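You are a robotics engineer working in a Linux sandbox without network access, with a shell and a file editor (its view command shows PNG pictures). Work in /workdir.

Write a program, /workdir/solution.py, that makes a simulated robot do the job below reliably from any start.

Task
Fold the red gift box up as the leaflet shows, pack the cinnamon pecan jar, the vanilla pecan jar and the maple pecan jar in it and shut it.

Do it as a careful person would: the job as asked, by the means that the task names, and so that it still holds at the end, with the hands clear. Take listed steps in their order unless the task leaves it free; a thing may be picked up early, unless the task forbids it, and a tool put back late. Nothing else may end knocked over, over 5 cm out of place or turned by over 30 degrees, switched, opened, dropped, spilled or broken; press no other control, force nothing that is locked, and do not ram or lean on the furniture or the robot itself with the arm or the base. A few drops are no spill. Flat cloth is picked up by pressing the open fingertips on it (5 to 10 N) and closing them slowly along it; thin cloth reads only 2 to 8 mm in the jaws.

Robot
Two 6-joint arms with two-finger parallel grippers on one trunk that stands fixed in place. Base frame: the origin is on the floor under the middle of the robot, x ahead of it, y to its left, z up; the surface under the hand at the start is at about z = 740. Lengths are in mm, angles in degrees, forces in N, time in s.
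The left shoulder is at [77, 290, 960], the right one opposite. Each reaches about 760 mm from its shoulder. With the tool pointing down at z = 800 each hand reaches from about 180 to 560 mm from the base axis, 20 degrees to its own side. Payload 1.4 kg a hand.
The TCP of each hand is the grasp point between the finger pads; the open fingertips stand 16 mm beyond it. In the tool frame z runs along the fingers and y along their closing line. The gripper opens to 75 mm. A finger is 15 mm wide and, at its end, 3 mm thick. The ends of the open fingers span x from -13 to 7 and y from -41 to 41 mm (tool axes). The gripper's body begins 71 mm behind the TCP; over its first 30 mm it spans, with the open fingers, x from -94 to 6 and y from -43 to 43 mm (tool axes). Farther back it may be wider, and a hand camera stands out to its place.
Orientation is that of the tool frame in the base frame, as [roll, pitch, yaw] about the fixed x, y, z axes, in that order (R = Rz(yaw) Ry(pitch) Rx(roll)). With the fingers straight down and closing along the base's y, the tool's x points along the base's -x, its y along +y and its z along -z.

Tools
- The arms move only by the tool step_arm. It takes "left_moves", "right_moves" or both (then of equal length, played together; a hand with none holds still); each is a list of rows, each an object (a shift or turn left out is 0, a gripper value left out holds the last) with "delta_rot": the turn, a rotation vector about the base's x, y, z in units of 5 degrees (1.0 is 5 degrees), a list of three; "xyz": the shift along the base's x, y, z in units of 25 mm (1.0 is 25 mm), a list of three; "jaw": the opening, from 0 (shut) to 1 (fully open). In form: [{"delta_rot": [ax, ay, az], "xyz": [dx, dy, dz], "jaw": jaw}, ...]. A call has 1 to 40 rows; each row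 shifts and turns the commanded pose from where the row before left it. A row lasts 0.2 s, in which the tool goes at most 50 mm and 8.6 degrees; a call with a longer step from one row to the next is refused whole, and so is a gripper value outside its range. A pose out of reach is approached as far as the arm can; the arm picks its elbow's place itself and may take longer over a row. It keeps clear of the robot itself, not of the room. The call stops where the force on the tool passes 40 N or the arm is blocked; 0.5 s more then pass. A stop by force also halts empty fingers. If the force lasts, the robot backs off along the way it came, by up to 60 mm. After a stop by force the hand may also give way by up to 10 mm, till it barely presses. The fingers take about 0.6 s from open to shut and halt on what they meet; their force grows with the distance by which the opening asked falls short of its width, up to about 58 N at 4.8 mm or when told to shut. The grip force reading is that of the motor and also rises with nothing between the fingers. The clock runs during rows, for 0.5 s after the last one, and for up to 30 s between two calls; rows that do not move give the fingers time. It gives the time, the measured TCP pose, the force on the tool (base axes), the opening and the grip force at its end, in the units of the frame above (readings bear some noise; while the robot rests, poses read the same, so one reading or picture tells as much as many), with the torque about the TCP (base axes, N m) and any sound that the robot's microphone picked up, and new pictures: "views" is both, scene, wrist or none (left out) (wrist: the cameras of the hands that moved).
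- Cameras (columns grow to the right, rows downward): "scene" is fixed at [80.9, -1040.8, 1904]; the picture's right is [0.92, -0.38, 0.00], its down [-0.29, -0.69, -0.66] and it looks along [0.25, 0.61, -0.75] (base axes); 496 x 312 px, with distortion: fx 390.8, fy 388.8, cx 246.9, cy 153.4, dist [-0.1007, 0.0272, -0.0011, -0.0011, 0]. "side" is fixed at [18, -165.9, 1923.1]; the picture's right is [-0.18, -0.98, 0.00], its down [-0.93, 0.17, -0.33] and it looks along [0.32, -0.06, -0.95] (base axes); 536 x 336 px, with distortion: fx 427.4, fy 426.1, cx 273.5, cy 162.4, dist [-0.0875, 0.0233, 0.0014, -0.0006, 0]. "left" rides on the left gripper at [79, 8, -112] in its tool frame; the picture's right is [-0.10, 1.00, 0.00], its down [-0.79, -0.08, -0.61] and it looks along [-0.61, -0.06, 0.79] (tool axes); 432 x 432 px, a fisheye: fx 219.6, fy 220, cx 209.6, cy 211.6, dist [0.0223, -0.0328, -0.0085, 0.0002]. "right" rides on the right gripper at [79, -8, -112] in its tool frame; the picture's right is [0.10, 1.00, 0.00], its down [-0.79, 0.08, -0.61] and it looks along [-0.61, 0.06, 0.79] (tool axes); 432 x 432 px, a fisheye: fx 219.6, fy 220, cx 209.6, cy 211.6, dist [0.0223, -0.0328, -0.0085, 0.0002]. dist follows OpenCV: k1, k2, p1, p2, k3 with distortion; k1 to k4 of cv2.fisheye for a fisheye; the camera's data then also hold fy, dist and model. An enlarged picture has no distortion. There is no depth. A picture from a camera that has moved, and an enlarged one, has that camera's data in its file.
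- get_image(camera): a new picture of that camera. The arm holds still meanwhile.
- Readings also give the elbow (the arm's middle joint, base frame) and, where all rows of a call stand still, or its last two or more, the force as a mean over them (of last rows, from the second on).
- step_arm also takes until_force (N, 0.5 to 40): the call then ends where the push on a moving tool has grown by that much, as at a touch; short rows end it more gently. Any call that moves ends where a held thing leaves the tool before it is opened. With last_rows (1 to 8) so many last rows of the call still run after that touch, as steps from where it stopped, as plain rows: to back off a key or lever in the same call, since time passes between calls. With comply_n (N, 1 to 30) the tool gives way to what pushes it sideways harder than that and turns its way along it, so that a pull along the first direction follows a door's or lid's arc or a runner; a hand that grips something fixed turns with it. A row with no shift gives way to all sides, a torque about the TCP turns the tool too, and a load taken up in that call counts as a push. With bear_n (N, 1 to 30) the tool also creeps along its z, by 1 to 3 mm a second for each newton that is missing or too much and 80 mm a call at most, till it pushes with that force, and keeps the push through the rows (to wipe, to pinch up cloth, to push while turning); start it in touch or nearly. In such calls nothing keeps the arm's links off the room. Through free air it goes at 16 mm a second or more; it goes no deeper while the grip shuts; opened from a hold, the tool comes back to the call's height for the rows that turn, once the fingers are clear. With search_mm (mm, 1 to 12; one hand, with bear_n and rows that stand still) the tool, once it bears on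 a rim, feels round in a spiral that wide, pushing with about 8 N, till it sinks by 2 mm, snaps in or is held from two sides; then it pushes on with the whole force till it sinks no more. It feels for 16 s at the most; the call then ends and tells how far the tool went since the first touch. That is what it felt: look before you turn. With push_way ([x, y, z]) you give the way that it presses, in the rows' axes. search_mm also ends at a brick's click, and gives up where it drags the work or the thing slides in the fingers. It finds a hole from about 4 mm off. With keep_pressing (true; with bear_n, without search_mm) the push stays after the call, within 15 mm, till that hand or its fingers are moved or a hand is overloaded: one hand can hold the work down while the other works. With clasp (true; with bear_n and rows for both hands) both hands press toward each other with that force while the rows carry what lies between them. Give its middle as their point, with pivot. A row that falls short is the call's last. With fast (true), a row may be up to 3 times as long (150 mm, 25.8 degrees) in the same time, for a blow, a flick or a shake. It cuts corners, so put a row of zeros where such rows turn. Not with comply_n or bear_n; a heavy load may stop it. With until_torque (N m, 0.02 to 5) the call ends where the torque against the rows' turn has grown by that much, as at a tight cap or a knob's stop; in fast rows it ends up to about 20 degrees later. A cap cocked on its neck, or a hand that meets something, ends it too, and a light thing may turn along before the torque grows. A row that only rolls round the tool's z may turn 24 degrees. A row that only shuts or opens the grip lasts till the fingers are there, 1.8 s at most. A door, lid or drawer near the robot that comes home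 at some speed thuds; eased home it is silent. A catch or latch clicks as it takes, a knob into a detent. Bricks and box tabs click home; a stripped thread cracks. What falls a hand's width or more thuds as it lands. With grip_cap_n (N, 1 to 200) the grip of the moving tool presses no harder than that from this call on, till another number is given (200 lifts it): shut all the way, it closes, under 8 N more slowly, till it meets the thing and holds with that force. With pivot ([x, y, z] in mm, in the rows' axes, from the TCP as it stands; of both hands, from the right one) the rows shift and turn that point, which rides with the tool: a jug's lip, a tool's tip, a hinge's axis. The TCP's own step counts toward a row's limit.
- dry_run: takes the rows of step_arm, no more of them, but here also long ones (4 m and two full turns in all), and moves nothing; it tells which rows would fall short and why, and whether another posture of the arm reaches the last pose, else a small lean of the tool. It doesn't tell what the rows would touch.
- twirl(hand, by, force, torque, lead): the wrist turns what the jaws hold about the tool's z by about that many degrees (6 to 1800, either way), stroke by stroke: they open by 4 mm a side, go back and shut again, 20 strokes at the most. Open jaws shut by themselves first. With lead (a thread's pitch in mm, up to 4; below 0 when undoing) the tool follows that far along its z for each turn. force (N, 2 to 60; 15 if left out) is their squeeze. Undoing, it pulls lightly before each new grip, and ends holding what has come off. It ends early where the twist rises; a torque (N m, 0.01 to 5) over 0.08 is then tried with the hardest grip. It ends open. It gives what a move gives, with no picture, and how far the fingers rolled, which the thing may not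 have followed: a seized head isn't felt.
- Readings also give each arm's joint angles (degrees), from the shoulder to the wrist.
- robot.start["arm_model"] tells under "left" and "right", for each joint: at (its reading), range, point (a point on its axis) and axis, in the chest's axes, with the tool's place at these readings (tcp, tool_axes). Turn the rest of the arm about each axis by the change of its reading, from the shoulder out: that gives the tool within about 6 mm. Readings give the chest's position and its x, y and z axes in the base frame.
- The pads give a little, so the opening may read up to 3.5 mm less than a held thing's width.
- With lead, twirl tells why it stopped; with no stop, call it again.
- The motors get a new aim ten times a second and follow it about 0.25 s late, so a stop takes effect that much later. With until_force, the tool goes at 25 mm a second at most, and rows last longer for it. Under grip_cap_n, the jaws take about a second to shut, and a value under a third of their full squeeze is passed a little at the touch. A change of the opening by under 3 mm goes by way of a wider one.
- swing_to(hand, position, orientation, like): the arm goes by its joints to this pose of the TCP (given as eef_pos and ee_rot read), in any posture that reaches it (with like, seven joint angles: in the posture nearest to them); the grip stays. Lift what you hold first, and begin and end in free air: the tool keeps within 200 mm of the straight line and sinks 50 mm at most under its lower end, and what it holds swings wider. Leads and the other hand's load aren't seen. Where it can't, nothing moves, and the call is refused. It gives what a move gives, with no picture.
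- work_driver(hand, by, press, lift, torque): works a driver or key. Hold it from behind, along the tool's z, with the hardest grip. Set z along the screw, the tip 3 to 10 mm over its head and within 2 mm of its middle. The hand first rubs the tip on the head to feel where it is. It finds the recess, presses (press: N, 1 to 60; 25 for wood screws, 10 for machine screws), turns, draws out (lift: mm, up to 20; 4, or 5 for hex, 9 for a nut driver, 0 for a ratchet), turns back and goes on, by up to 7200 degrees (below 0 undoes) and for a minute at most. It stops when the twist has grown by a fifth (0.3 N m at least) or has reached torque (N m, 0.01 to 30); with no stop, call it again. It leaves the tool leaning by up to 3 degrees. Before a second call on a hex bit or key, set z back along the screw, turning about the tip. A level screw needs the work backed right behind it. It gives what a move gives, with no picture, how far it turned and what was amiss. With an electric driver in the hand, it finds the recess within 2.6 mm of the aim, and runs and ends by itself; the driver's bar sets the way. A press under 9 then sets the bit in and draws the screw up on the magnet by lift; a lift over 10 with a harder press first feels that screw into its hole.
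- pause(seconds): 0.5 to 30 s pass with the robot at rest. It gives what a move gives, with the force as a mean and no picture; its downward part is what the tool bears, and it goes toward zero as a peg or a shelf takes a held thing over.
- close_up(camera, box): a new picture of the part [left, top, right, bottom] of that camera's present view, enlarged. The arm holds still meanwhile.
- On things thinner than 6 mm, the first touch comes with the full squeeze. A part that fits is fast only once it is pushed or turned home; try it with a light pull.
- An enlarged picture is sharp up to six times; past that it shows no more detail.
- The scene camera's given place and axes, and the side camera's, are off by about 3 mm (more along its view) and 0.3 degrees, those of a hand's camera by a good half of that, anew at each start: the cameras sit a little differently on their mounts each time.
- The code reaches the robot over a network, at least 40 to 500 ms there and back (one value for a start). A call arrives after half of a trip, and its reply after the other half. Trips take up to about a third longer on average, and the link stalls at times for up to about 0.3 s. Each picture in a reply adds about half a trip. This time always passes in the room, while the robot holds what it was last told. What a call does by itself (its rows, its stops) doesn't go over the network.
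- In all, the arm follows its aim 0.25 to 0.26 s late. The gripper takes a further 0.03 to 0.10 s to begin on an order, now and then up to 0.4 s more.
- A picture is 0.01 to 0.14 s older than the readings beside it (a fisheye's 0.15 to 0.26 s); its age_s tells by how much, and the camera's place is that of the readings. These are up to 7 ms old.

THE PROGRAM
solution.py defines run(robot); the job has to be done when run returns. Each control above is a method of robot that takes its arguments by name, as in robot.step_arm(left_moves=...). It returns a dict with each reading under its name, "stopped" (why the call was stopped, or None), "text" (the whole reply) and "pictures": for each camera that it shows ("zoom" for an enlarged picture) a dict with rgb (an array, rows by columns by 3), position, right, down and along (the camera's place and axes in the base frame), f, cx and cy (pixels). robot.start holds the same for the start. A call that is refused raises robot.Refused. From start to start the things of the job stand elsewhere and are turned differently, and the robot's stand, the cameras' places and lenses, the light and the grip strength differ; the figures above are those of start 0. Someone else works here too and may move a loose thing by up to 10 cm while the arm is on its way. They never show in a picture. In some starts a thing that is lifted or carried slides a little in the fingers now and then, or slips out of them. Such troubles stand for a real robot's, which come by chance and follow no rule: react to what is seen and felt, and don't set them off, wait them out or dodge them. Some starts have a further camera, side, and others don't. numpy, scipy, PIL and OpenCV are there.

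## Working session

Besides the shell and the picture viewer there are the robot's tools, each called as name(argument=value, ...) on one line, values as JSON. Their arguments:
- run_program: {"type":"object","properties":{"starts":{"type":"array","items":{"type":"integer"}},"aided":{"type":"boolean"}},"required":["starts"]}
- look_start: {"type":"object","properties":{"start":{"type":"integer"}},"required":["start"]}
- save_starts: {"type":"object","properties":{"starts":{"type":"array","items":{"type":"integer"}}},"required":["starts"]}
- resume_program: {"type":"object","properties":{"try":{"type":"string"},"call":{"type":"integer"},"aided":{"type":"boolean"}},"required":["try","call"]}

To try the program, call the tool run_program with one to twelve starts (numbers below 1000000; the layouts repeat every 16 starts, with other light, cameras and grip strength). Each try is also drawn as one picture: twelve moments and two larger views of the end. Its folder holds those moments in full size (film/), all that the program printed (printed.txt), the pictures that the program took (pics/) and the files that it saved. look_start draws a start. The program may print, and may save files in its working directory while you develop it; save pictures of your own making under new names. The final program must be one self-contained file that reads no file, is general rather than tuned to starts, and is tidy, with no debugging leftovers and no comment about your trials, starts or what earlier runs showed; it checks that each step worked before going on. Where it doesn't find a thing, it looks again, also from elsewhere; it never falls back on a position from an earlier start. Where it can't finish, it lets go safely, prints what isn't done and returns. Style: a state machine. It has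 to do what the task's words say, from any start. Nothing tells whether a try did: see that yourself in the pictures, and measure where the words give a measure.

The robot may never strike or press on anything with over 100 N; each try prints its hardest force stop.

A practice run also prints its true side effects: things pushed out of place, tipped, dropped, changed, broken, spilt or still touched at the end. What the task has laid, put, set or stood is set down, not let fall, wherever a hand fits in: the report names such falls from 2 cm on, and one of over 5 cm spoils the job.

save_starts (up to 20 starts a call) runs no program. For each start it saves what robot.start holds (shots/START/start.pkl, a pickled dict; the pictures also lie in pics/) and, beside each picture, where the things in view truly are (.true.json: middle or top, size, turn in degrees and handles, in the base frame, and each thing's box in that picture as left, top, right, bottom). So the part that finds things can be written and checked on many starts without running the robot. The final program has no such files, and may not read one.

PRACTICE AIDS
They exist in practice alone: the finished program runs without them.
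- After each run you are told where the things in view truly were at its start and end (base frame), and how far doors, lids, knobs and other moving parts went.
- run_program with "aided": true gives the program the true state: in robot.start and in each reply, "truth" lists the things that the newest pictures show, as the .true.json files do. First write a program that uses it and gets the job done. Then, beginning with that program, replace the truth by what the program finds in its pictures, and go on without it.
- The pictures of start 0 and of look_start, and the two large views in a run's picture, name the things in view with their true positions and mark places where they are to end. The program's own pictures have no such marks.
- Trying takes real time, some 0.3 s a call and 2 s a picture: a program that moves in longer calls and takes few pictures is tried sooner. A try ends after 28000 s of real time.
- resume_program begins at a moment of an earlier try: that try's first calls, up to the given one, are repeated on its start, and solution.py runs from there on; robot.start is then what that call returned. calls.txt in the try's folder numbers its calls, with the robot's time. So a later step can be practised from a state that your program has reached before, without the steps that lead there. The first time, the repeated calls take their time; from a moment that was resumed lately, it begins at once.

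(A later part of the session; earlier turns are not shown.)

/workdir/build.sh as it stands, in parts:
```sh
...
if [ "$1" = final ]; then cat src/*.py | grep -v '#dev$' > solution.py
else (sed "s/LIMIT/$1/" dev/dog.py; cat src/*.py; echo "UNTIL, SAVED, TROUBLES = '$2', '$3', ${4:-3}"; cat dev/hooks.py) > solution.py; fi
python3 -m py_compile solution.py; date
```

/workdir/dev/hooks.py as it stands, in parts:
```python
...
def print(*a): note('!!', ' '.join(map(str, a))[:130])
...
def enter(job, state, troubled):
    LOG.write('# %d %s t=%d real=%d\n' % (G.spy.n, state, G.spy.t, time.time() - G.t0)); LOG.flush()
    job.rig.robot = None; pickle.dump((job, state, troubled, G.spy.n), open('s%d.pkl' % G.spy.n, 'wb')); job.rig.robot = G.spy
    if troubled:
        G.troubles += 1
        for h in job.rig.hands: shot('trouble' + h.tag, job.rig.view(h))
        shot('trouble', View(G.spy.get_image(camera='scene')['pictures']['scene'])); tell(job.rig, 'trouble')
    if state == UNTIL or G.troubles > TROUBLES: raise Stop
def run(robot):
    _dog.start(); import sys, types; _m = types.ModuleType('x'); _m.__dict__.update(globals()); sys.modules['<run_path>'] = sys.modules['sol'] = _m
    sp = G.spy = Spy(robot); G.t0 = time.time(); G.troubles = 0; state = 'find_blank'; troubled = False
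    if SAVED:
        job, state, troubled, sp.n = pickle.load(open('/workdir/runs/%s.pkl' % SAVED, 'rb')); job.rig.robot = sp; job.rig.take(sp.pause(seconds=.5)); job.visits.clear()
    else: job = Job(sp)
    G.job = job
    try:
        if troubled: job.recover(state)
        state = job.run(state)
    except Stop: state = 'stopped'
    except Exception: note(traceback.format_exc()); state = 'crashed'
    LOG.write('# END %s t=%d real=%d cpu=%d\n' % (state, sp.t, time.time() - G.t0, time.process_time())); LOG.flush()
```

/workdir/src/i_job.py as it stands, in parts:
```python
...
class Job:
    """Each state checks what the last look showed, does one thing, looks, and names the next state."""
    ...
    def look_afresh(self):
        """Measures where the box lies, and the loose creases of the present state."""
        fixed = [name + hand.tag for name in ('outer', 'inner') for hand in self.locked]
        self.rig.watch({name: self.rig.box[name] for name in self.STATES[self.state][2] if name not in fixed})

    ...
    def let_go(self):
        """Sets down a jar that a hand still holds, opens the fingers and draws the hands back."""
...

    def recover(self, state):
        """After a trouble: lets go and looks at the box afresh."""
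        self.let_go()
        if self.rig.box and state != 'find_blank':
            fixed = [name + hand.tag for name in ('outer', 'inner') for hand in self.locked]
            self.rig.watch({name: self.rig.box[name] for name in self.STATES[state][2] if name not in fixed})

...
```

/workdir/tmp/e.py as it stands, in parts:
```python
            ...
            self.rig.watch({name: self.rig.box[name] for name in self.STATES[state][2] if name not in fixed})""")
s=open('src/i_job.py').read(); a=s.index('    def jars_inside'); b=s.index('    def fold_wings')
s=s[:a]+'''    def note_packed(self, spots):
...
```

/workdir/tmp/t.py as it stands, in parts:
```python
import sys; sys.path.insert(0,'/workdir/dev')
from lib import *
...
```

```bash
cd /workdir && python3 - <<'E'
import sys,re; sys.path.insert(0,'/workdir/dev')
s=open('src/i_job.py').read()
i=s.index("    def recover(self, state):")
s=s[:i]+'''    def recover(self):
        self.let_go()
        if self.state != 'find_blank':
            self.look_afresh()

    def run(self):
        """Runs the states until the job is done or one of them has had all its tries."""
        troubled = False
        while self.state != 'done' and self.visits[self.state] < self.STATES[self.state][1]:
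            enter(self, self.state, troubled)  #dev
            self.visits[self.state] += 1
            try:
                if troubled:
                    self.recover()
                self.state, troubled = getattr(self, self.state)(), False
            except (Trouble, self.rig.robot.Refused) as trouble:
                print(f'{self.STATES[self.state][0]}: {trouble}')
                troubled = True
        if troubled:
            self.let_go()


def run(robot):
    job = Job(robot)
    job.run()
    if job.state == 'done':
        print('Done: the box is folded, packed and shut.')
    else:
        steps = [step for step, _, _ in Job.STATES.values()]
        print('Not done:', ', '.join(steps[list(Job.STATES).index(job.state):]))
'''
open('src/i_job.py','w').write(s)
h=open('dev/hooks.py').read()
h=h.replace("""        if troubled: job.recover(state)
        state = job.run(state)""","""        job.state = state
        if troubled: job.recover()
        job.run(); state = job.state""")
open('dev/hooks.py','w').write(h)
E
cat src/h_lid.py; cat dev/dog.py; ./build.sh 3300 "" "" 10
```

```text
# ---------------------------------------------------------------- the lid

LID_PLACE = Place(399, 24, 0)


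def crease_wings(rig, place):
    """Clamps both wings of the standing lid, takes the box to the place by them and bends them in, one by one."""
    box = rig.box
    leaning = 98 - box['back']

    def grip(hand, wing, lid, jaw=0, withdrawn=0, at=place):
        name = 'wing' + hand.tag
        lean = frames({'back': box['back'], 'lid': max(lid, leaning * (1 - wing / 90)), name: wing})[name][0]
        tilt = np.interp(wing, (60, 95), (36, 30))
        axes = at.axes @ lean @ ry(90) @ rx(-tilt * hand.side) @ rz(-90 * hand.side) @ DOWN
        point = panel_point(name, (196, 133 * hand.side, 0), back=box['back'], lid=lid, **{name: wing})
        return Goal(at.world(point) - (16 + withdrawn) * axes[:, 2], axes, jaw, ZERO)

    start = {hand: box['wing' + hand.tag] for hand in rig.hands}
    rig.approach({hand: grip(hand, start[hand], box['lid'], 40, 30, box) for hand in rig.hands}, 150)
    rig.go({hand: [grip(hand, start[hand], lid, jaw, 0, box)
                   for lid, jaw in ((box['lid'], 40), (box['lid'], 20), (box['lid'], 12), (leaning, 12), (leaning, 0))]
            for hand in rig.hands}, grip_cap_n=200)
    check_grip(rig.hands, 'wings')
    rig.go({hand: [grip(hand, wing, np.interp(wing, (0, 50), (leaning, 7))) for wing in np.linspace(start[hand], 64, 9)]
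            for hand in rig.hands})
    rig.box = box.moved(place.pose).folded(both(wing=rest_angle(64)))
    for hand in rig.hands:
        rig.go({hand: [grip(hand, wing, 7) for wing in arc(64, 101, 64)]})
    rig.go({hand: [grip(hand, 58, 7)] + [grip(hand, 56, 4, 30)] * 3 + [grip(hand, 56, 4, 30, 35)]
            for hand in rig.hands})


def squeeze_wings(rig):
    """Pushes the open fingers over the wings' creases and squeezes the wings flat against the lid."""
    box = rig.box

    def fork(hand, y, jaw, gap, force=0):
        point = panel_point('lid', (188, y, -HALF_CARD - gap), back=box['back'], lid=box['lid'])
        return goal(box, hand, point, 57, 0, -90, jaw, (0, max(jaw, 12) / 2, 16), vec(0, -force, 0))

    def play(*steps, **options):
        rig.go({hand: [fork(hand, *step) for step in steps] for hand in rig.hands}, **options)

    play((165, 36, 9), (145, 36, 9))
    rig.aim(rig.hands)
    play((115, 36, 9), (92, 42, 7, 4), (70, 40, 0, 4), step=10)
    play((65, 30, 0, 2), (62, 20, 0, 1), *[(62, 8, 0)] * 3)
    tell(rig, 'squeezed')  #dev
    play((64, 25, 0), (75, 40, 2), (100, 44, 5), (160, 44, 5))


def crease_flap(rig, top=110):
    """Bends the tuck flap over with the left hand while the right one holds the box."""
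    hand, holder = rig.left, rig.right
    take_walls(rig, [holder])
    box = rig.box
    back, lid, rest = box['back'], box['lid'], rest_angle(top)
    first = max(104 - back - lid, box['flap'])

    def grip(lid, flap, jaw=0, withdrawn=0, aside=0, load=0):
        lean = frames({'back': back, 'lid': lid, 'flap': max(flap, first)})['flap'][0]
        axes = box.axes @ lean @ ry(90) @ rx(-np.interp(flap, (20, top), (30, 18))) @ rz(-90) @ DOWN
        point = panel_point('flap', (270, 47 + aside, 0), back=back, lid=lid, flap=flap)
        cos, sin = cos_sin(back + lid)
        return Goal(box.world(point) - (16 + withdrawn) * axes[:, 2], axes, jaw, load * box.axes @ vec(sin, 0, -cos))

    rig.go({hand: [grip(lid, box['flap'], 44, 35, 100), grip(lid, box['flap'], 44, 35)]})
    rig.aim([hand])
    rig.go({hand: [grip(lid, box['flap'], 44), grip(lid, box['flap'], 20), grip(lid, first, 10), grip(lid, first)]},
           grip_cap_n=200)
    check_grip([hand], 'tuck flap')
    laid_back = 170 - back - top
    rig.go({hand: [grip(np.interp(flap, (first, 60, top), (lid, 0, laid_back)), flap, load=flap / 60)
                   for flap in np.linspace(first, top, 12)]})
    tell(rig, 'flap top', hand)  #dev
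    rig.box = box.folded({'flap': rest})
    returning = zip(np.linspace(laid_back, 10, 6), np.interp(range(6), (0, 4), (top, rest + 3)))
    rig.go({hand: [grip(*angles) for angles in returning] + [grip(8, rest, 30)] * 3
            + [grip(8, rest, 30, 35), grip(8, rest - 30, 30, 45, 130)]})
    leave_walls(rig, [holder])


def step_aside(rig, hand):
    rig.go({hand: [goal(MIDDLE, hand, (-60, 330, 200), 15, 0, -70)]})


def lid_spot(box, lid):
    return panel_point('lid', (188, 0, -HALF_CARD), back=box['back'], lid=lid)


def press_lid(rig, hand, start):
    """Presses the lid home with the rear one of the open fingers."""
    box = rig.box

    def press(lid, force):
        return goal(box, hand, lid_spot(box, lid), 10, 5, -90, 75, (0, 37.5, 16), -force * UP)

    rig.go({hand: [press(start, 2)] * 2})
    tell([hand], 'flap free', hand)  #dev
    rig.go({hand: [press(lid, 4) for lid in arc(start, 180 - box['back'], step=5)]})
    rig.go({hand: [hand.goal] * 15})
    tell([hand], 'pressed', hand)  #dev
    rig.shift([hand], 160 * UP, push=ZERO)


def tuck(rig, hand, bend):
    """Pushes the open fingers over the flap's crease till it has that bend, and lowers it into the box."""
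    box = rig.box
    back, lid, flap = box['back'], box['lid'], box['flap']

    def fork(lid, flap, gap=0):
        proud = HALF_CARD + gap + 3 * (lid + flap < 90)
        front = panel_point('flap', (275, 0, -proud), back=back, lid=lid, flap=flap)
        span = lid_spot(box, lid) - front
        jaw = min(np.linalg.norm(span), 54)
        lean = max(np.degrees(np.arctan2(span[2], span[0])), np.interp(flap, (0, 70), (18, 4)))
        cos, sin = cos_sin(180 - back - lid - flap)
        load = crease_moment(175, flap) / 50 * np.interp(flap, (80, 100), (1, 0))
        return goal(box, hand, front, np.interp(lid + flap, (80, 170), (28, 12)), lean, -90, jaw, (0, -jaw / 2, 16),
                    -load * vec(sin, 0, cos))

    ready = fork(lid, flap, 15)._replace(push=ZERO)
    rig.go({hand: [ready._replace(position=ready.position + offset)
                   for offset in (box.axes @ vec(-30, 190 * hand.side, 10), 12 * UP, ZERO)]})
    rig.aim([hand])
    rig.go({hand: [fork(*angles) for angles in np.linspace((lid, flap), (lid + 6, 95), 7)[1:]]})
    rig.go({hand: [fork(lid + 6, angle) for angle in (98, bend, bend)]})
    rig.settle([hand])
    tell([hand], 'forked', hand)  #dev
    entered = 160 - back
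    stops = np.linspace(lid + 6, entered - 15, 4)
    for angles in zip(stops, stops[1:]):
        rig.go({hand: [fork(angle, bend) for angle in arc(*angles)]})
        rig.settle([hand])
        tell([hand], 'lowering', hand)  #dev
    rig.go({hand: [fork(angle, bend) for angle in arc(entered - 15, entered, step=5)]})
    press_lid(rig, hand, entered)


import threading as _th, os as _os
def _bark():
    open('WATCHDOG', 'w').write('fired'); _os._exit(3)
_dog = _th.Timer(LIMIT, _bark); _dog.daemon = True
import sys as _sys
__name__ = 'sol'
class _Mod:
    def __getattr__(s, k):
        try: return globals()[k]
        except KeyError: raise AttributeError(k)
_sys.modules['sol'] = _Mod()
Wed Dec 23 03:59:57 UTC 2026
```

run_program(starts=[48,52,53,55,57,58,60,63,67,70,72,75], aided=true)

```text
start 48: the program ran to its end; ended at 666 s after 479 calls; force stops 0; side effects: none; picture: runs/082_start48/film.png
truly, at the start (base frame, mm): red gift box middle [343.0, -43.0, 741.0], turned -79.0 degrees; cinnamon pecan jar middle [578.0, 121.0, 761.0], turned -10.0 degrees; red gift box inside top [347.0, -42.0, 743.0], turned -79.0 degrees; vanilla pecan jar middle [331.0, 439.0, 761.0], turned -167.0 degrees; maple pecan jar middle [287.0, -488.0, 761.0], turned -29.0 degrees; red gift box left wall top middle [311.0, 126.0, 741.0], turned to 0.0 degrees (shut 90.0, open 0.0); red gift box right outer wall middle [369.0, -176.0, 741.0], turned to -0.0 degrees (shut 90.0, open 0.0); red gift box left outer wall middle [318.0, 91.0, 741.0], turned to -0.0 degrees (shut 90.0, open 0.0); red gift box left inner wall middle [305.0, 161.0, 741.0], turned to 0.0 degrees (shut 90.0, open 0.0); red gift box right wall top middle [376.0, -212.0,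 741.0], turned to 0.0 degrees (shut 90.0, open 0.0); red gift box right front ear middle [281.0, -182.0, 741.0], turned to -0.0 degrees (shut 90.0, open 0.0); red gift box right back ear middle [453.0, -149.0, 741.0], turned to 0.0 degrees (shut 90.0, open 0.0); red gift box right inner wall middle [382.0, -246.0, 741.0], turned to 0.0 degrees (shut 90.0, open 0.0); red gift box left back ear middle [406.0, 96.0, 741.0], turned to 0.0 degrees (shut 90.0, open 0.0); red gift box left front ear middle [234.0, 63.0, 741.0], turned to -0.0 degrees (shut 90.0, open 0.0); red gift box front wall middle [256.0, -60.0, 741.0], turned to 0.0 degrees (shut 90.0, open 0.0)
truly, at the end (base frame, mm): red gift box middle [408.0, 25.0, 741.0], turned -92.0 degrees; cinnamon pecan jar middle [405.0, -28.0, 764.0], turned -61.0 degrees; red gift box inside top [412.0, 24.0, 743.0], turned -92.0 degrees; maple pecan jar middle [405.0, 77.0, 764.0], turned 59.0 degrees; red gift box left wall top middle [412.0, 125.0, 807.0], turned to 82.6 degrees (shut 90.0, open 0.0); red gift box right wall top middle [405.0, -76.0, 807.0], turned to 84.7 degrees (shut 90.0, open 0.0); red gift box left lid wing middle [417.0, 115.0, 780.0], turned to 92.8 degrees (shut 90.0, open 0.0); red gift box right lid wing middle [411.0, -67.0, 780.0], turned to 92.6 degrees (shut 90.0, open 0.0); red gift box left outer wall middle [412.0, 128.0, 774.0], turned to 89.6 degrees (shut 90.0, open 0.0); red gift box left inner wall middle [412.0, 121.0, 775.0], turned to 96.7 degrees (shut 90.0, open 0.0); red gift box left front ear middle [380.0, 126.0, 773.0], turned to 89.5 degrees (shut 90.0, open 0.0); red gift box right outer wall middle [405.0, -79.0, 774.0], turned to 89.6 degrees (shut 90.0, open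 0.0); red gift box right inner wall middle [405.0, -72.0, 775.0], turned to 94.6 degrees (shut 90.0, open 0.0); red gift box right front ear middle [373.0, -74.0, 773.0], turned to 89.5 degrees (shut 90.0, open 0.0); red gift box left back ear middle [445.0, 123.0, 774.0], turned to 89.5 degrees (shut 90.0, open 0.0); red gift box lid middle [413.0, 24.0, 804.0], turned to 95.6 degrees (shut 90.0, open 0.0)
truly, parts that move: red gift box left wall top turns from 90 (shut) to 0 (open) degrees: 0 at the start, -1.6 to 83.2 on the way, 82.6 at the end; red gift box right outer wall turns from 90 (shut) to 0 (open) degrees: -0 at the start, -0.2 to 90.4 on the way, 89.6 at the end; red gift box left outer wall turns from 90 (shut) to 0 (open) degrees: -0 at the start, -0.2 to 90.4 on the way, 89.6 at the end; red gift box left inner wall turns from 90 (shut) to 0 (open) degrees: 0 at the start, -0.1 to 108 on the way, 96.7 at the end; red gift box right wall top turns from 90 (shut) to 0 (open) degrees: 0 at the start, -1.9 to 86.8 on the way, 84.7 at the end; red gift box right front ear turns from 90 (shut) to 0 (open) degrees: -0 at the start, -76.8 to 157.9 on the way, 89.5 at the end; red gift box right back ear turns from 90 (shut) to 0 (open) degrees: 0 at the start, 0 to 172 on the way, 89.5 at the end; red gift box right inner wall turns from 90 (shut) to 0 (open) degrees: 0 at the start, 0 to 108.3 on the way, 94.6 at the end

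start 52: the program ran to its end; ended at 741 s after 537 calls; force stops 0; side effects: none; picture: runs/082_start52/film.png
truly, at the start (base frame, mm): red gift box middle [312.0, 64.0, 741.0], turned -91.0 degrees; cinnamon pecan jar middle [411.0, 401.0, 761.0], turned 44.0 degrees; red gift box inside top [316.0, 64.0, 743.0], turned -91.0 degrees; vanilla pecan jar middle [394.0, 294.0, 761.0], turned -68.0 degrees; maple pecan jar middle [328.0, -422.0, 761.0], turned -39.0 degrees; red gift box left outer wall middle [315.0, 200.0, 741.0], turned to -0.0 degrees (shut 90.0, open 0.0); red gift box left wall top middle [316.0, 236.0, 741.0], turned to 0.0 degrees (shut 90.0, open 0.0); red gift box left inner wall middle [316.0, 271.0, 741.0], turned to 0.0 degrees (shut 90.0, open 0.0); red gift box left back ear middle [402.0, 187.0, 741.0], turned to 0.0 degrees (shut 90.0, open 0.0); red gift box right outer wall middle [309.0, -72.0, 741.0], turned to -0.0 degrees (shut 90.0, open 0.0); red gift box right front ear middle [222.0, -59.0, 741.0], turned to -0.0 degrees (shut 90.0, open 0.0); red gift box right wall top middle [308.0, -108.0, 741.0], turned to 0.0 degrees (shut 90.0, open 0.0); red gift box left front ear middle [227.0, 191.0, 741.0], turned to -0.0 degrees (shut 90.0, open 0.0); red gift box right inner wall middle [307.0, -143.0, 741.0], turned to 0.0 degrees (shut 90.0, open 0.0); red gift box right back ear middle [397.0, -63.0, 741.0], turned to 0.0 degrees (shut 90.0, open 0.0); red gift box left lid wing middle [491.0, 176.0, 741.0], turned to 0.0 degrees (shut 90.0, open 0.0)
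truly, at the end (base frame, mm): red gift box middle [412.0, 25.0, 741.0], turned -91.0 degrees; vanilla pecan jar middle [410.0, 21.0, 764.0], turned -138.0 degrees; maple pecan jar middle [412.0, 82.0, 764.0], turned 29.0 degrees; red gift box right wall top middle [411.0, -75.0, 807.0], turned to 76.0 degrees (shut 90.0, open 0.0); red gift box left wall top middle [413.0, 125.0, 807.0], turned to 76.5 degrees (shut 90.0, open 0.0); red gift box right lid wing middle [414.0, -67.0, 781.0], turned to 91.3 degrees (shut 90.0, open 0.0); red gift box left lid wing middle [416.0, 116.0, 781.0], turned to 92.0 degrees (shut 90.0, open 0.0); red gift box right inner wall middle [411.0, -72.0, 776.0], turned to 103.2 degrees (shut 90.0, open 0.0); red gift box right outer wall middle [411.0, -79.0, 774.0], turned to 89.7 degrees (shut 90.0, open 0.0); red gift box left inner wall middle [413.0, 121.0, 776.0], turned to 102.7 degrees (shut 90.0, open 0.0); red gift box left outer wall middle [413.0, 128.0, 774.0], turned to 89.7 degrees (shut 90.0, open 0.0); red gift box right front ear middle [380.0, -75.0, 772.0], turned to 89.5 degrees (shut 90.0, open 0.0); red gift box left front ear middle [382.0, 125.0, 772.0], turned to 89.5 degrees (shut 90.0, open 0.0); red gift box left back ear middle [445.0, 124.0, 773.0], turned to 89.5 degrees (shut 90.0, open 0.0); red gift box lid middle [415.0, 25.0, 805.0], turned to 92.7 degrees (shut 90.0, open 0.0); red gift box tuck flap middle [359.0, 25.0, 774.0], turned to 86.8 degrees (shut 90.0, open 0.0)
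truly, parts that move: red gift box left outer wall turns from 90 (shut) to 0 (open) degrees: -0 at the start, -1.7 to 90.5 on the way, 89.7 at the end; red gift box left wall top turns from 90 (shut) to 0 (open) degrees: 0 at the start, -3.1 to 80.3 on the way, 76.5 at the end; red gift box left inner wall turns from 90 (shut) to 0 (open) degrees: 0 at the start, 0 to 125.9 on the way, 102.7 at the end; red gift box left back ear turns from 90 (shut) to 0 (open) degrees: 0 at the start, 0 to 172 on the way, 89.5 at the end; red gift box right outer wall turns from 90 (shut) to 0 (open) degrees: -0 at the start, -0.2 to 90.4 on the way, 89.7 at the end; red gift box right front ear turns from 90 (shut) to 0 (open) degrees: -0 at the start, -78.8 to 159.6 on the way, 89.5 at the end; red gift box right wall top turns from 90 (shut) to 0 (open) degrees: 0 at the start, -0.4 to 81.2 on the way, 76 at the end; red gift box left front ear turns from 90 (shut) to 0 (open) degrees: -0 at the start, -78.8 to 159.8 on the way, 89.5 at the end

start 53: the program ran to its end; ended at 677 s after 487 calls; force stops 0; side effects: none; picture: runs/082_start53/film.png
truly, at the start (base frame, mm): red gift box middle [454.0, 1.0, 741.0], turned -59.0 degrees; cinnamon pecan jar middle [509.0, 403.0, 761.0], turned -41.0 degrees; red gift box inside top [457.0, 3.0, 743.0], turned -59.0 degrees; vanilla pecan jar middle [291.0, 416.0, 761.0], turned -32.0 degrees; maple pecan jar middle [290.0, -205.0, 761.0], turned -138.0 degrees; red gift box left front ear middle [314.0, 62.0, 741.0], turned to -0.0 degrees (shut 90.0, open 0.0); red gift box left inner wall middle [346.0, 178.0, 741.0], turned to 0.0 degrees (shut 90.0, open 0.0); red gift box front wall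 middle [378.0, -45.0, 741.0], turned to 0.0 degrees (shut 90.0, open 0.0); red gift box left wall top middle [365.0, 148.0, 741.0], turned to 0.0 degrees (shut 90.0, open 0.0); red gift box left outer wall middle [383.0, 117.0, 741.0], turned to -0.0 degrees (shut 90.0, open 0.0); large flame ring middle [255.0, 330.0, 749.0], turned -81.0 degrees; red gift box left back ear middle [464.0, 153.0, 741.0], turned to 0.0 degrees (shut 90.0, open 0.0); red gift box right front ear middle [443.0, -151.0, 741.0], turned to -0.0 degrees (shut 90.0, open 0.0); red gift box left lid wing middle [545.0, 192.0, 741.0], turned to 0.0 degrees (shut 90.0, open 0.0); red gift box right outer wall middle [524.0, -115.0, 741.0], turned to -0.0 degrees (shut 90.0, open 0.0); red gift box back wall middle [530.0, 47.0, 741.0], turned to -0.0 degrees (shut 90.0, open 0.0)
truly, at the end (base frame, mm): red gift box middle [415.0, 34.0, 741.0], turned -89.0 degrees; cinnamon pecan jar middle [412.0, -18.0, 764.0], turned -118.0 degrees; red gift box inside top [419.0, 34.0, 743.0], turned -89.0 degrees; maple pecan jar middle [406.0, 90.0, 764.0], turned -103.0 degrees; red gift box right wall top middle [417.0, -66.0, 807.0], turned to 79.8 degrees (shut 90.0, open 0.0); red gift box left wall top middle [413.0, 135.0, 807.0], turned to 85.7 degrees (shut 90.0, open 0.0); red gift box right lid wing middle [427.0, -56.0, 780.0], turned to 93.7 degrees (shut 90.0, open 0.0); red gift box left lid wing middle [423.0, 124.0, 780.0], turned to 95.0 degrees (shut 90.0, open 0.0); red gift box left outer wall middle [413.0, 138.0, 774.0], turned to 89.5 degrees (shut 90.0, open 0.0); red gift box right front ear middle [382.0, -66.0, 775.0], turned to 89.5 degrees (shut 90.0, open 0.0); red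 gift box right outer wall middle [417.0, -69.0, 774.0], turned to 89.6 degrees (shut 90.0, open 0.0); red gift box left front ear middle [378.0, 134.0, 775.0], turned to 89.4 degrees (shut 90.0, open 0.0); red gift box right inner wall middle [417.0, -62.0, 776.0], turned to 99.5 degrees (shut 90.0, open 0.0); red gift box left inner wall middle [413.0, 131.0, 775.0], turned to 93.6 degrees (shut 90.0, open 0.0); red gift box left back ear middle [448.0, 135.0, 775.0], turned to 89.5 degrees (shut 90.0, open 0.0); red gift box right back ear middle [452.0, -65.0, 775.0], turned to 89.5 degrees (shut 90.0, open 0.0)
truly, parts that move: red gift box left front ear turns from 90 (shut) to 0 (open) degrees: -0 at the start, -78.3 to 158.7 on the way, 89.4 at the end; red gift box left inner wall turns from 90 (shut) to 0 (open) degrees: 0 at the start, 0 to 104 on the way, 93.6 at the end; red gift box front wall turns from 90 (shut) to 0 (open) degrees: 0 at the start, 0 to 161.5 on the way, 84.1 at the end; red gift box left wall top turns from 90 (shut) to 0 (open) degrees: 0 at the start, -1.5 to 87.8 on the way, 85.7 at the end; red gift box left outer wall turns from 90 (shut) to 0 (open) degrees: -0 at the start, -0.3 to 90.4 on the way, 89.5 at the end; red gift box left back ear turns from 90 (shut) to 0 (open) degrees: 0 at the start, 0 to 172 on the way, 89.5 at the end; red gift box right front ear turns from 90 (shut) to 0 (open) degrees: -0 at the start, -78.3 to 159 on the way, 89.5 at the end; red gift box left lid wing turns from 90 (shut) to 0 (open) degrees: 0 at the start, -0.1 to 172 on the way, 95 at the end

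start 55: the program ran to its end; ended at 636 s after 491 calls; force stops 1, the hardest at 41 N; side effects: none; picture: runs/082_start55/film.png
truly, at the start (base frame, mm): red gift box middle [407.0, -108.0, 741.0], turned -49.0 degrees; cinnamon pecan jar middle [450.0, 256.0, 761.0], turned -38.0 degrees; red gift box inside top [410.0, -105.0, 743.0], turned -49.0 degrees; vanilla pecan jar middle [566.0, 241.0, 761.0], turned -128.0 degrees; maple pecan jar middle [343.0, -402.0, 761.0], turned -28.0 degrees; red gift box left inner wall middle [271.0, 49.0, 741.0], turned to -0.0 degrees (shut 90.0, open 0.0); red gift box left wall top middle [295.0, 22.0, 741.0], turned to -0.0 degrees (shut 90.0, open 0.0); large flame ring middle [355.0, 180.0, 749.0], turned -81.0 degrees; red gift box left back ear middle [391.0, 44.0, 741.0], turned to 0.0 degrees (shut 90.0, open 0.0); red gift box left outer wall middle [318.0, -5.0, 741.0], turned to -0.0 degrees (shut 90.0, open 0.0); red gift box front wall middle [341.0, -166.0, 741.0], turned to 0.0 degrees (shut 90.0, open 0.0); red gift box left front ear middle [259.0, -71.0, 741.0], turned to -0.0 degrees (shut 90.0, open 0.0); red gift box left lid wing middle [464.0, 96.0, 741.0], turned to 0.0 degrees (shut 90.0, open 0.0); red gift box right front ear middle [423.0, -259.0, 741.0], turned to -0.0 degrees (shut 90.0, open 0.0); red gift box back wall middle [475.0, -49.0, 741.0], turned to -0.0 degrees (shut 90.0, open 0.0); red gift box right outer wall middle [497.0, -210.0, 741.0], turned to -0.0 degrees (shut 90.0, open 0.0)
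truly, at the end (base frame, mm): red gift box middle [408.0, 22.0, 741.0], turned -91.0 degrees; cinnamon pecan jar middle [395.0, -31.0, 764.0], turned -100.0 degrees; red gift box inside top [412.0, 22.0, 743.0], turned -91.0 degrees; vanilla pecan jar middle [399.0, 18.0, 764.0], turned 171.0 degrees; maple pecan jar middle [394.0, 75.0, 764.0], turned 60.0 degrees; red gift box left wall top middle [409.0, 122.0, 807.0], turned to 79.7 degrees (shut 90.0, open 0.0); red gift box right wall top middle [407.0, -79.0, 807.0], turned to 77.9 degrees (shut 90.0, open 0.0); red gift box left lid wing middle [417.0, 112.0, 780.0], turned to 93.2 degrees (shut 90.0, open 0.0); red gift box left outer wall middle [409.0, 125.0, 774.0], turned to 89.6 degrees (shut 90.0, open 0.0); red gift box left inner wall middle [409.0, 118.0, 776.0], turned to 99.6 degrees (shut 90.0, open 0.0); red gift box left front ear middle [376.0, 122.0, 774.0], turned to 89.5 degrees (shut 90.0, open 0.0); red gift box right lid wing middle [415.0, -70.0, 780.0], turned to 92.1 degrees (shut 90.0, open 0.0); red gift box left back ear middle [443.0, 121.0, 775.0], turned to 89.5 degrees (shut 90.0, open 0.0); red gift box right inner wall middle [407.0, -75.0, 776.0], turned to 101.3 degrees (shut 90.0, open 0.0); red gift box right outer wall middle [407.0, -82.0, 774.0], turned to 89.7 degrees (shut 90.0, open 0.0); red gift box right front ear middle [374.0, -78.0, 774.0], turned to 89.5 degrees (shut 90.0, open 0.0)
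truly, parts that move: red gift box left inner wall turns from 90 (shut) to 0 (open) degrees: -0 at the start, -0 to 125.7 on the way, 99.6 at the end; red gift box left wall top turns from 90 (shut) to 0 (open) degrees: -0 at the start, -1.9 to 83 on the way, 79.7 at the end; red gift box left back ear turns from 90 (shut) to 0 (open) degrees: 0 at the start, 0 to 172 on the way, 89.5 at the end; red gift box left outer wall turns from 90 (shut) to 0 (open) degrees: -0 at the start, -0.8 to 90.5 on the way, 89.6 at the end; red gift box front wall turns from 90 (shut) to 0 (open) degrees: 0 at the start, 0 to 157.5 on the way, 86.6 at the end; red gift box left front ear turns from 90 (shut) to 0 (open) degrees: -0 at the start, -66.4 to 155.3 on the way, 89.5 at the end; red gift box left lid wing turns from 90 (shut) to 0 (open) degrees: 0 at the start, 0 to 172 on the way, 93.2 at the end; red gift box right front ear turns from 90 (shut) to 0 (open) degrees: -0 at the start, -66.4 to 152.6 on the way, 89.5 at the end

start 57: the program ran to its end; ended at 721 s after 527 calls; force stops 0; side effects: none; picture: runs/082_start57/film.png
truly, at the start (base frame, mm): red gift box middle [388.0, 31.0, 741.0], turned -82.0 degrees; cinnamon pecan jar middle [518.0, 240.0, 761.0], turned -59.0 degrees; red gift box inside top [392.0, 31.0, 743.0], turned -82.0 degrees; vanilla pecan jar middle [604.0, 217.0, 761.0], turned 11.0 degrees; maple pecan jar middle [361.0, -273.0, 761.0], turned -90.0 degrees; red gift box right front ear middle [319.0, -105.0, 741.0], turned to -0.0 degrees (shut 90.0, open 0.0); red gift box right outer wall middle [407.0, -104.0, 741.0], turned to -0.0 degrees (shut 90.0, open 0.0); red gift box right wall top middle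 [412.0, -140.0, 741.0], turned to 0.0 degrees (shut 90.0, open 0.0); red gift box right inner wall middle [417.0, -175.0, 741.0], turned to 0.0 degrees (shut 90.0, open 0.0); red gift box front wall middle [300.0, 18.0, 741.0], turned to 0.0 degrees (shut 90.0, open 0.0); red gift box right back ear middle [492.0, -81.0, 741.0], turned to 0.0 degrees (shut 90.0, open 0.0); large flame ring middle [355.0, 380.0, 749.0], turned -81.0 degrees; red gift box back wall middle [476.0, 43.0, 741.0], turned to -0.0 degrees (shut 90.0, open 0.0); red gift box left front ear middle [284.0, 142.0, 741.0], turned to -0.0 degrees (shut 90.0, open 0.0); red gift box right lid wing middle [579.0, -60.0, 741.0], turned to 0.0 degrees (shut 90.0, open 0.0); ramekin middle [495.0, -320.0, 763.0], turned -86.0 degrees
truly, at the end (base frame, mm): red gift box middle [412.0, 31.0, 741.0], turned -90.0 degrees; cinnamon pecan jar middle [411.0, -22.0, 764.0], turned -119.0 degrees; red gift box inside top [416.0, 31.0, 743.0], turned -90.0 degrees; vanilla pecan jar middle [411.0, 26.0, 764.0], turned -48.0 degrees; maple pecan jar middle [408.0, 85.0, 764.0], turned -8.0 degrees; red gift box left wall top middle [412.0, 131.0, 807.0], turned to 77.5 degrees (shut 90.0, open 0.0); red gift box right wall top middle [413.0, -69.0, 807.0], turned to 77.9 degrees (shut 90.0, open 0.0); red gift box left lid wing middle [419.0, 122.0, 780.0], turned to 93.7 degrees (shut 90.0, open 0.0); red gift box right lid wing middle [420.0, -60.0, 780.0], turned to 93.3 degrees (shut 90.0, open 0.0); red gift box left inner wall middle [412.0, 128.0, 776.0], turned to 101.7 degrees (shut 90.0, open 0.0); red gift box left outer wall middle [412.0, 135.0, 774.0], turned to 89.7 degrees (shut 90.0, open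 0.0); red gift box left front ear middle [378.0, 131.0, 774.0], turned to 89.5 degrees (shut 90.0, open 0.0); red gift box right inner wall middle [413.0, -65.0, 776.0], turned to 101.3 degrees (shut 90.0, open 0.0); red gift box right outer wall middle [413.0, -72.0, 774.0], turned to 89.7 degrees (shut 90.0, open 0.0); red gift box right front ear middle [379.0, -69.0, 774.0], turned to 89.5 degrees (shut 90.0, open 0.0); red gift box left back ear middle [446.0, 131.0, 774.0], turned to 89.5 degrees (shut 90.0, open 0.0)
truly, parts that move: red gift box right front ear turns from 90 (shut) to 0 (open) degrees: -0 at the start, -74.1 to 159.8 on the way, 89.5 at the end; red gift box right outer wall turns from 90 (shut) to 0 (open) degrees: -0 at the start, -0.2 to 90.4 on the way, 89.7 at the end; red gift box right wall top turns from 90 (shut) to 0 (open) degrees: 0 at the start, -2.5 to 81.2 on the way, 77.9 at the end; red gift box right inner wall turns from 90 (shut) to 0 (open) degrees: 0 at the start, 0 to 123.4 on the way, 101.3 at the end; red gift box front wall turns from 90 (shut) to 0 (open) degrees: 0 at the start, 0 to 160.1 on the way, 86.3 at the end; red gift box right back ear turns from 90 (shut) to 0 (open) degrees: 0 at the start, 0 to 172 on the way, 89.7 at the end; red gift box back wall turns from 90 (shut) to 0 (open) degrees: -0 at the start, -0.4 to 90.8 on the way, 85.7 at the end; red gift box left front ear turns from 90 (shut) to 0 (open) degrees: -0 at the start, -74.1 to 157.5 on the way, 89.5 at the end

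start 58: the program ran to its end; ended at 662 s after 480 calls; force stops 0; side effects: none; picture: runs/082_start58/film.png
truly, at the start (base frame, mm): red gift box middle [430.0, 31.0, 741.0], turned -101.0 degrees; cinnamon pecan jar middle [448.0, 409.0, 761.0], turned -86.0 degrees; red gift box inside top [434.0, 30.0, 743.0], turned -101.0 degrees; vanilla pecan jar middle [544.0, 417.0, 761.0], turned 45.0 degrees; maple pecan jar middle [339.0, -411.0, 761.0], turned 77.0 degrees; red gift box left front ear middle [367.0, 170.0, 741.0], turned to -0.0 degrees (shut 90.0, open 0.0); large flame ring middle [305.0, 330.0, 749.0], turned -81.0 degrees; red gift box left wall top middle [462.0, 200.0, 741.0], turned to 0.0 degrees (shut 90.0, open 0.0); red gift box left outer wall middle [455.0, 165.0, 741.0], turned to -0.0 degrees (shut 90.0, open 0.0); red gift box left inner wall middle [469.0, 234.0, 741.0], turned to 0.0 degrees (shut 90.0, open 0.0); red gift box right front ear middle [320.0, -75.0, 741.0], turned to -0.0 degrees (shut 90.0, open 0.0); red gift box front wall middle [343.0, 48.0, 741.0], turned to 0.0 degrees (shut 90.0, open 0.0); red gift box right outer wall middle [404.0, -103.0, 741.0], turned to -0.0 degrees (shut 90.0, open 0.0); red gift box right wall top middle [397.0, -138.0, 741.0], turned to 0.0 degrees (shut 90.0, open 0.0); red gift box right inner wall middle [391.0, -172.0, 741.0], turned to 0.0 degrees (shut 90.0, open 0.0); red gift box left back ear middle [539.0, 137.0, 741.0], turned to 0.0 degrees (shut 90.0, open 0.0)
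truly, at the end (base frame, mm): red gift box middle [419.0, 32.0, 741.0], turned -90.0 degrees; cinnamon pecan jar middle [418.0, -22.0, 764.0], turned -173.0 degrees; red gift box inside top [423.0, 32.0, 743.0], turned -90.0 degrees; vanilla pecan jar middle [418.0, 27.0, 764.0], turned -34.0 degrees; maple pecan jar middle [416.0, 87.0, 764.0], turned 167.0 degrees; red gift box left wall top middle [420.0, 132.0, 807.0], turned to 79.7 degrees (shut 90.0, open 0.0); red gift box right wall top middle [418.0, -68.0, 807.0], turned to 79.4 degrees (shut 90.0, open 0.0); red gift box left lid wing middle [430.0, 123.0, 780.0], turned to 92.5 degrees (shut 90.0, open 0.0); red gift box right lid wing middle [428.0, -60.0, 780.0], turned to 91.1 degrees (shut 90.0, open 0.0); red gift box left outer wall middle [420.0, 136.0, 774.0], turned to 89.6 degrees (shut 90.0, open 0.0); red gift box left inner wall middle [419.0, 129.0, 776.0], turned to 99.5 degrees (shut 90.0, open 0.0); red gift box left front ear middle [386.0, 132.0, 775.0], turned to 89.5 degrees (shut 90.0, open 0.0); red gift box right outer wall middle [418.0, -71.0, 774.0], turned to 89.6 degrees (shut 90.0, open 0.0); red gift box right inner wall middle [418.0, -64.0, 776.0], turned to 99.9 degrees (shut 90.0, open 0.0); red gift box right front ear middle [384.0, -68.0, 775.0], turned to 89.5 degrees (shut 90.0, open 0.0); red gift box left back ear middle [455.0, 132.0, 775.0], turned to 89.7 degrees (shut 90.0, open 0.0)
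truly, parts that move: red gift box left front ear turns from 90 (shut) to 0 (open) degrees: -0 at the start, -78.3 to 158.7 on the way, 89.5 at the end; red gift box left wall top turns from 90 (shut) to 0 (open) degrees: 0 at the start, -2.6 to 82.1 on the way, 79.7 at the end; red gift box left outer wall turns from 90 (shut) to 0 (open) degrees: -0 at the start, -0.1 to 90.5 on the way, 89.6 at the end; red gift box left inner wall turns from 90 (shut) to 0 (open) degrees: 0 at the start, -0.1 to 126.3 on the way, 99.5 at the end; red gift box right front ear turns from 90 (shut) to 0 (open) degrees: -0 at the start, -78.3 to 159.7 on the way, 89.5 at the end; red gift box front wall turns from 90 (shut) to 0 (open) degrees: 0 at the start, 0 to 161.5 on the way, 85.3 at the end; red gift box right outer wall turns from 90 (shut) to 0 (open) degrees: -0 at the start, -0.2 to 90.5 on the way, 89.6 at the end; red gift box right wall top turns from 90 (shut) to 0 (open) degrees: 0 at the start, -0.8 to 82 on the way, 79.4 at the end

start 60: the program ran to its end; ended at 940 s after 550 calls; force stops 0; side effects: none; picture: runs/082_start60/film.png
truly, at the start (base frame, mm): red gift box middle [346.0, 105.0, 741.0], turned 142.0 degrees; cinnamon pecan jar middle [531.0, 373.0, 761.0], turned 173.0 degrees; red gift box inside top [343.0, 102.0, 743.0], turned 142.0 degrees; vanilla pecan jar middle [393.0, 445.0, 761.0], turned -38.0 degrees; maple pecan jar middle [207.0, -441.0, 761.0], turned -162.0 degrees; red gift box lid middle [236.0, -33.0, 741.0], turned to -0.0 degrees (shut 90.0, open 0.0); red gift box left lid wing middle [327.0, -105.0, 741.0], turned to 0.0 degrees (shut 90.0, open 0.0); red gift box back wall middle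 [290.0, 35.0, 741.0], turned to -0.0 degrees (shut 90.0, open 0.0); red gift box tuck flap middle [184.0, -99.0, 741.0], turned to -0.0 degrees (shut 90.0, open 0.0); red gift box left back ear middle [389.0, -41.0, 741.0], turned to 0.0 degrees (shut 90.0, open 0.0); red gift box right lid wing middle [145.0, 39.0, 741.0], turned to 0.0 degrees (shut 90.0, open 0.0); red gift box right back ear middle [193.0, 114.0, 741.0], turned to 0.0 degrees (shut 90.0, open 0.0); red gift box left outer wall middle [452.0, 21.0, 741.0], turned to -0.0 degrees (shut 90.0, open 0.0); red gift box right front ear middle [302.0, 251.0, 741.0], turned to -0.0 degrees (shut 90.0, open 0.0); large flame ring middle [255.0, 330.0, 749.0], turned -81.0 degrees; red gift box left wall top middle [480.0, -2.0, 741.0], turned to 0.0 degrees (shut 90.0, open 0.0)
truly, at the end (base frame, mm): red gift box middle [408.0, 28.0, 741.0], turned -93.0 degrees; cinnamon pecan jar middle [403.0, -27.0, 764.0], turned 91.0 degrees; red gift box inside top [412.0, 28.0, 743.0], turned -93.0 degrees; vanilla pecan jar middle [401.0, 25.0, 764.0], turned -130.0 degrees; maple pecan jar middle [402.0, 79.0, 764.0], turned -74.0 degrees; red gift box left wall top middle [412.0, 128.0, 807.0], turned to 78.0 degrees (shut 90.0, open 0.0); red gift box right wall top middle [403.0, -72.0, 807.0], turned to 78.2 degrees (shut 90.0, open 0.0); red gift box left lid wing middle [413.0, 119.0, 780.0], turned to 92.5 degrees (shut 90.0, open 0.0); red gift box left outer wall middle [412.0, 131.0, 774.0], turned to 89.7 degrees (shut 90.0, open 0.0); red gift box left inner wall middle [412.0, 124.0, 776.0], turned to 101.2 degrees (shut 90.0, open 0.0); red gift box left front ear middle [380.0, 129.0, 773.0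], turned to 89.5 degrees (shut 90.0, open 0.0); red gift box right lid wing middle [405.0, -63.0, 780.0], turned to 92.4 degrees (shut 90.0, open 0.0); red gift box right outer wall middle [403.0, -75.0, 774.0], turned to 89.7 degrees (shut 90.0, open 0.0); red gift box right inner wall middle [404.0, -68.0, 776.0], turned to 101.0 degrees (shut 90.0, open 0.0); red gift box left back ear middle [443.0, 127.0, 772.0], turned to 89.5 degrees (shut 90.0, open 0.0); red gift box right front ear middle [372.0, -71.0, 773.0], turned to 89.5 degrees (shut 90.0, open 0.0)
truly, parts that move: red gift box lid turns from 90 (shut) to 0 (open) degrees: -0 at the start, -24.5 to 91.3 on the way, 91.3 at the end; red gift box left lid wing turns from 90 (shut) to 0 (open) degrees: 0 at the start, 0 to 172 on the way, 92.5 at the end; red gift box back wall turns from 90 (shut) to 0 (open) degrees: -0 at the start, -0.4 to 91.2 on the way, 91.1 at the end; red gift box tuck flap turns from 90 (shut) to 0 (open) degrees: -0 at the start, -0.7 to 118.5 on the way, 88.3 at the end; red gift box left back ear turns from 90 (shut) to 0 (open) degrees: 0 at the start, 0 to 172 on the way, 89.5 at the end; red gift box right lid wing turns from 90 (shut) to 0 (open) degrees: 0 at the start, 0 to 171.2 on the way, 92.4 at the end; red gift box right back ear turns from 90 (shut) to 0 (open) degrees: 0 at the start, -0.1 to 172 on the way, 89.7 at the end; red gift box left outer wall turns from 90 (shut) to 0 (open) degrees: -0 at the start, -0.8 to 90.5 on the way, 89.7 at the end

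start 63: the program ran to its end; ended at 706 s after 508 calls; force stops 0; side effects: none; picture: runs/082_start63/film.png
truly, at the start (base frame, mm): red gift box middle [446.0, -84.0, 741.0], turned -87.0 degrees; cinnamon pecan jar middle [386.0, 225.0, 761.0], turned -117.0 degrees; red gift box inside top [450.0, -84.0, 743.0], turned -87.0 degrees; vanilla pecan jar middle [539.0, 175.0, 761.0], turned 154.0 degrees; maple pecan jar middle [299.0, -465.0, 761.0], turned -154.0 degrees; red gift box right front ear middle [365.0, -214.0, 741.0], turned to -0.0 degrees (shut 90.0, open 0.0); red gift box right outer wall middle [453.0, -220.0, 741.0], turned to -0.0 degrees (shut 90.0, open 0.0); red gift box right wall top middle [455.0, -256.0, 741.0], turned to 0.0 degrees (shut 90.0, open 0.0); red gift box front wall middle [357.0, -89.0, 741.0], turned to 0.0 degrees (shut 90.0, open 0.0); red gift box right inner wall middle [457.0, -291.0, 741.0], turned to 0.0 degrees (shut 90.0, open 0.0); red gift box right back ear middle [540.0, -204.0, 741.0], turned to 0.0 degrees (shut 90.0, open 0.0); red gift box back wall middle [535.0, -79.0, 741.0], turned to -0.0 degrees (shut 90.0, open 0.0); red gift box left front ear middle [351.0, 36.0, 741.0], turned to -0.0 degrees (shut 90.0, open 0.0); large flame ring middle [305.0, 230.0, 749.0], turned -81.0 degrees; ramekin middle [445.0, -470.0, 763.0], turned -86.0 degrees; red gift box left outer wall middle [438.0, 52.0, 741.0], turned to -0.0 degrees (shut 90.0, open 0.0)
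truly, at the end (base frame, mm): red gift box middle [405.0, 16.0, 741.0], turned -91.0 degrees; cinnamon pecan jar middle [403.0, -38.0, 764.0], turned 175.0 degrees; red gift box inside top [409.0, 16.0, 743.0], turned -91.0 degrees; vanilla pecan jar middle [401.0, 14.0, 764.0], turned 95.0 degrees; maple pecan jar middle [402.0, 67.0, 764.0], turned -74.0 degrees; red gift box left wall top middle [406.0, 117.0, 807.0], turned to 81.0 degrees (shut 90.0, open 0.0); red gift box right wall top middle [404.0, -84.0, 807.0], turned to 77.5 degrees (shut 90.0, open 0.0); red gift box left lid wing middle [417.0, 108.0, 780.0], turned to 90.2 degrees (shut 90.0, open 0.0); red gift box right lid wing middle [414.0, -76.0, 780.0], turned to 90.4 degrees (shut 90.0, open 0.0); red gift box left outer wall middle [407.0, 120.0, 774.0], turned to 89.6 degrees (shut 90.0, open 0.0); red gift box left inner wall middle [406.0, 113.0, 776.0], turned to 98.3 degrees (shut 90.0, open 0.0); red gift box left front ear middle [373.0, 117.0, 774.0], turned to 89.5 degrees (shut 90.0, open 0.0); red gift box right inner wall middle [404.0, -80.0, 776.0], turned to 101.7 degrees (shut 90.0, open 0.0); red gift box right outer wall middle [404.0, -87.0, 774.0], turned to 89.7 degrees (shut 90.0, open 0.0); red gift box right front ear middle [371.0, -83.0, 774.0], turned to 89.5 degrees (shut 90.0, open 0.0); red gift box left back ear middle [442.0, 116.0, 775.0], turned to 89.8 degrees (shut 90.0, open 0.0)
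truly, parts that move: red gift box right front ear turns from 90 (shut) to 0 (open) degrees: -0 at the start, -78.5 to 159.1 on the way, 89.5 at the end; red gift box right outer wall turns from 90 (shut) to 0 (open) degrees: -0 at the start, -0.2 to 90.4 on the way, 89.7 at the end; red gift box right wall top turns from 90 (shut) to 0 (open) degrees: 0 at the start, -0.4 to 82.4 on the way, 77.5 at the end; red gift box front wall turns from 90 (shut) to 0 (open) degrees: 0 at the start, 0 to 161.5 on the way, 87.1 at the end; red gift box right inner wall turns from 90 (shut) to 0 (open) degrees: 0 at the start, -0.1 to 122.9 on the way, 101.7 at the end; red gift box right back ear turns from 90 (shut) to 0 (open) degrees: 0 at the start, 0 to 171 on the way, 89.5 at the end; red gift box back wall turns from 90 (shut) to 0 (open) degrees: -0 at the start, -0.4 to 89.9 on the way, 83.1 at the end; red gift box left front ear turns from 90 (shut) to 0 (open) degrees: -0 at the start, -78.5 to 160.4 on the way, 89.5 at the end

start 67: the program ran to its end; ended at 918 s after 535 calls; force stops 0; side effects: none; picture: runs/082_start67/film.png
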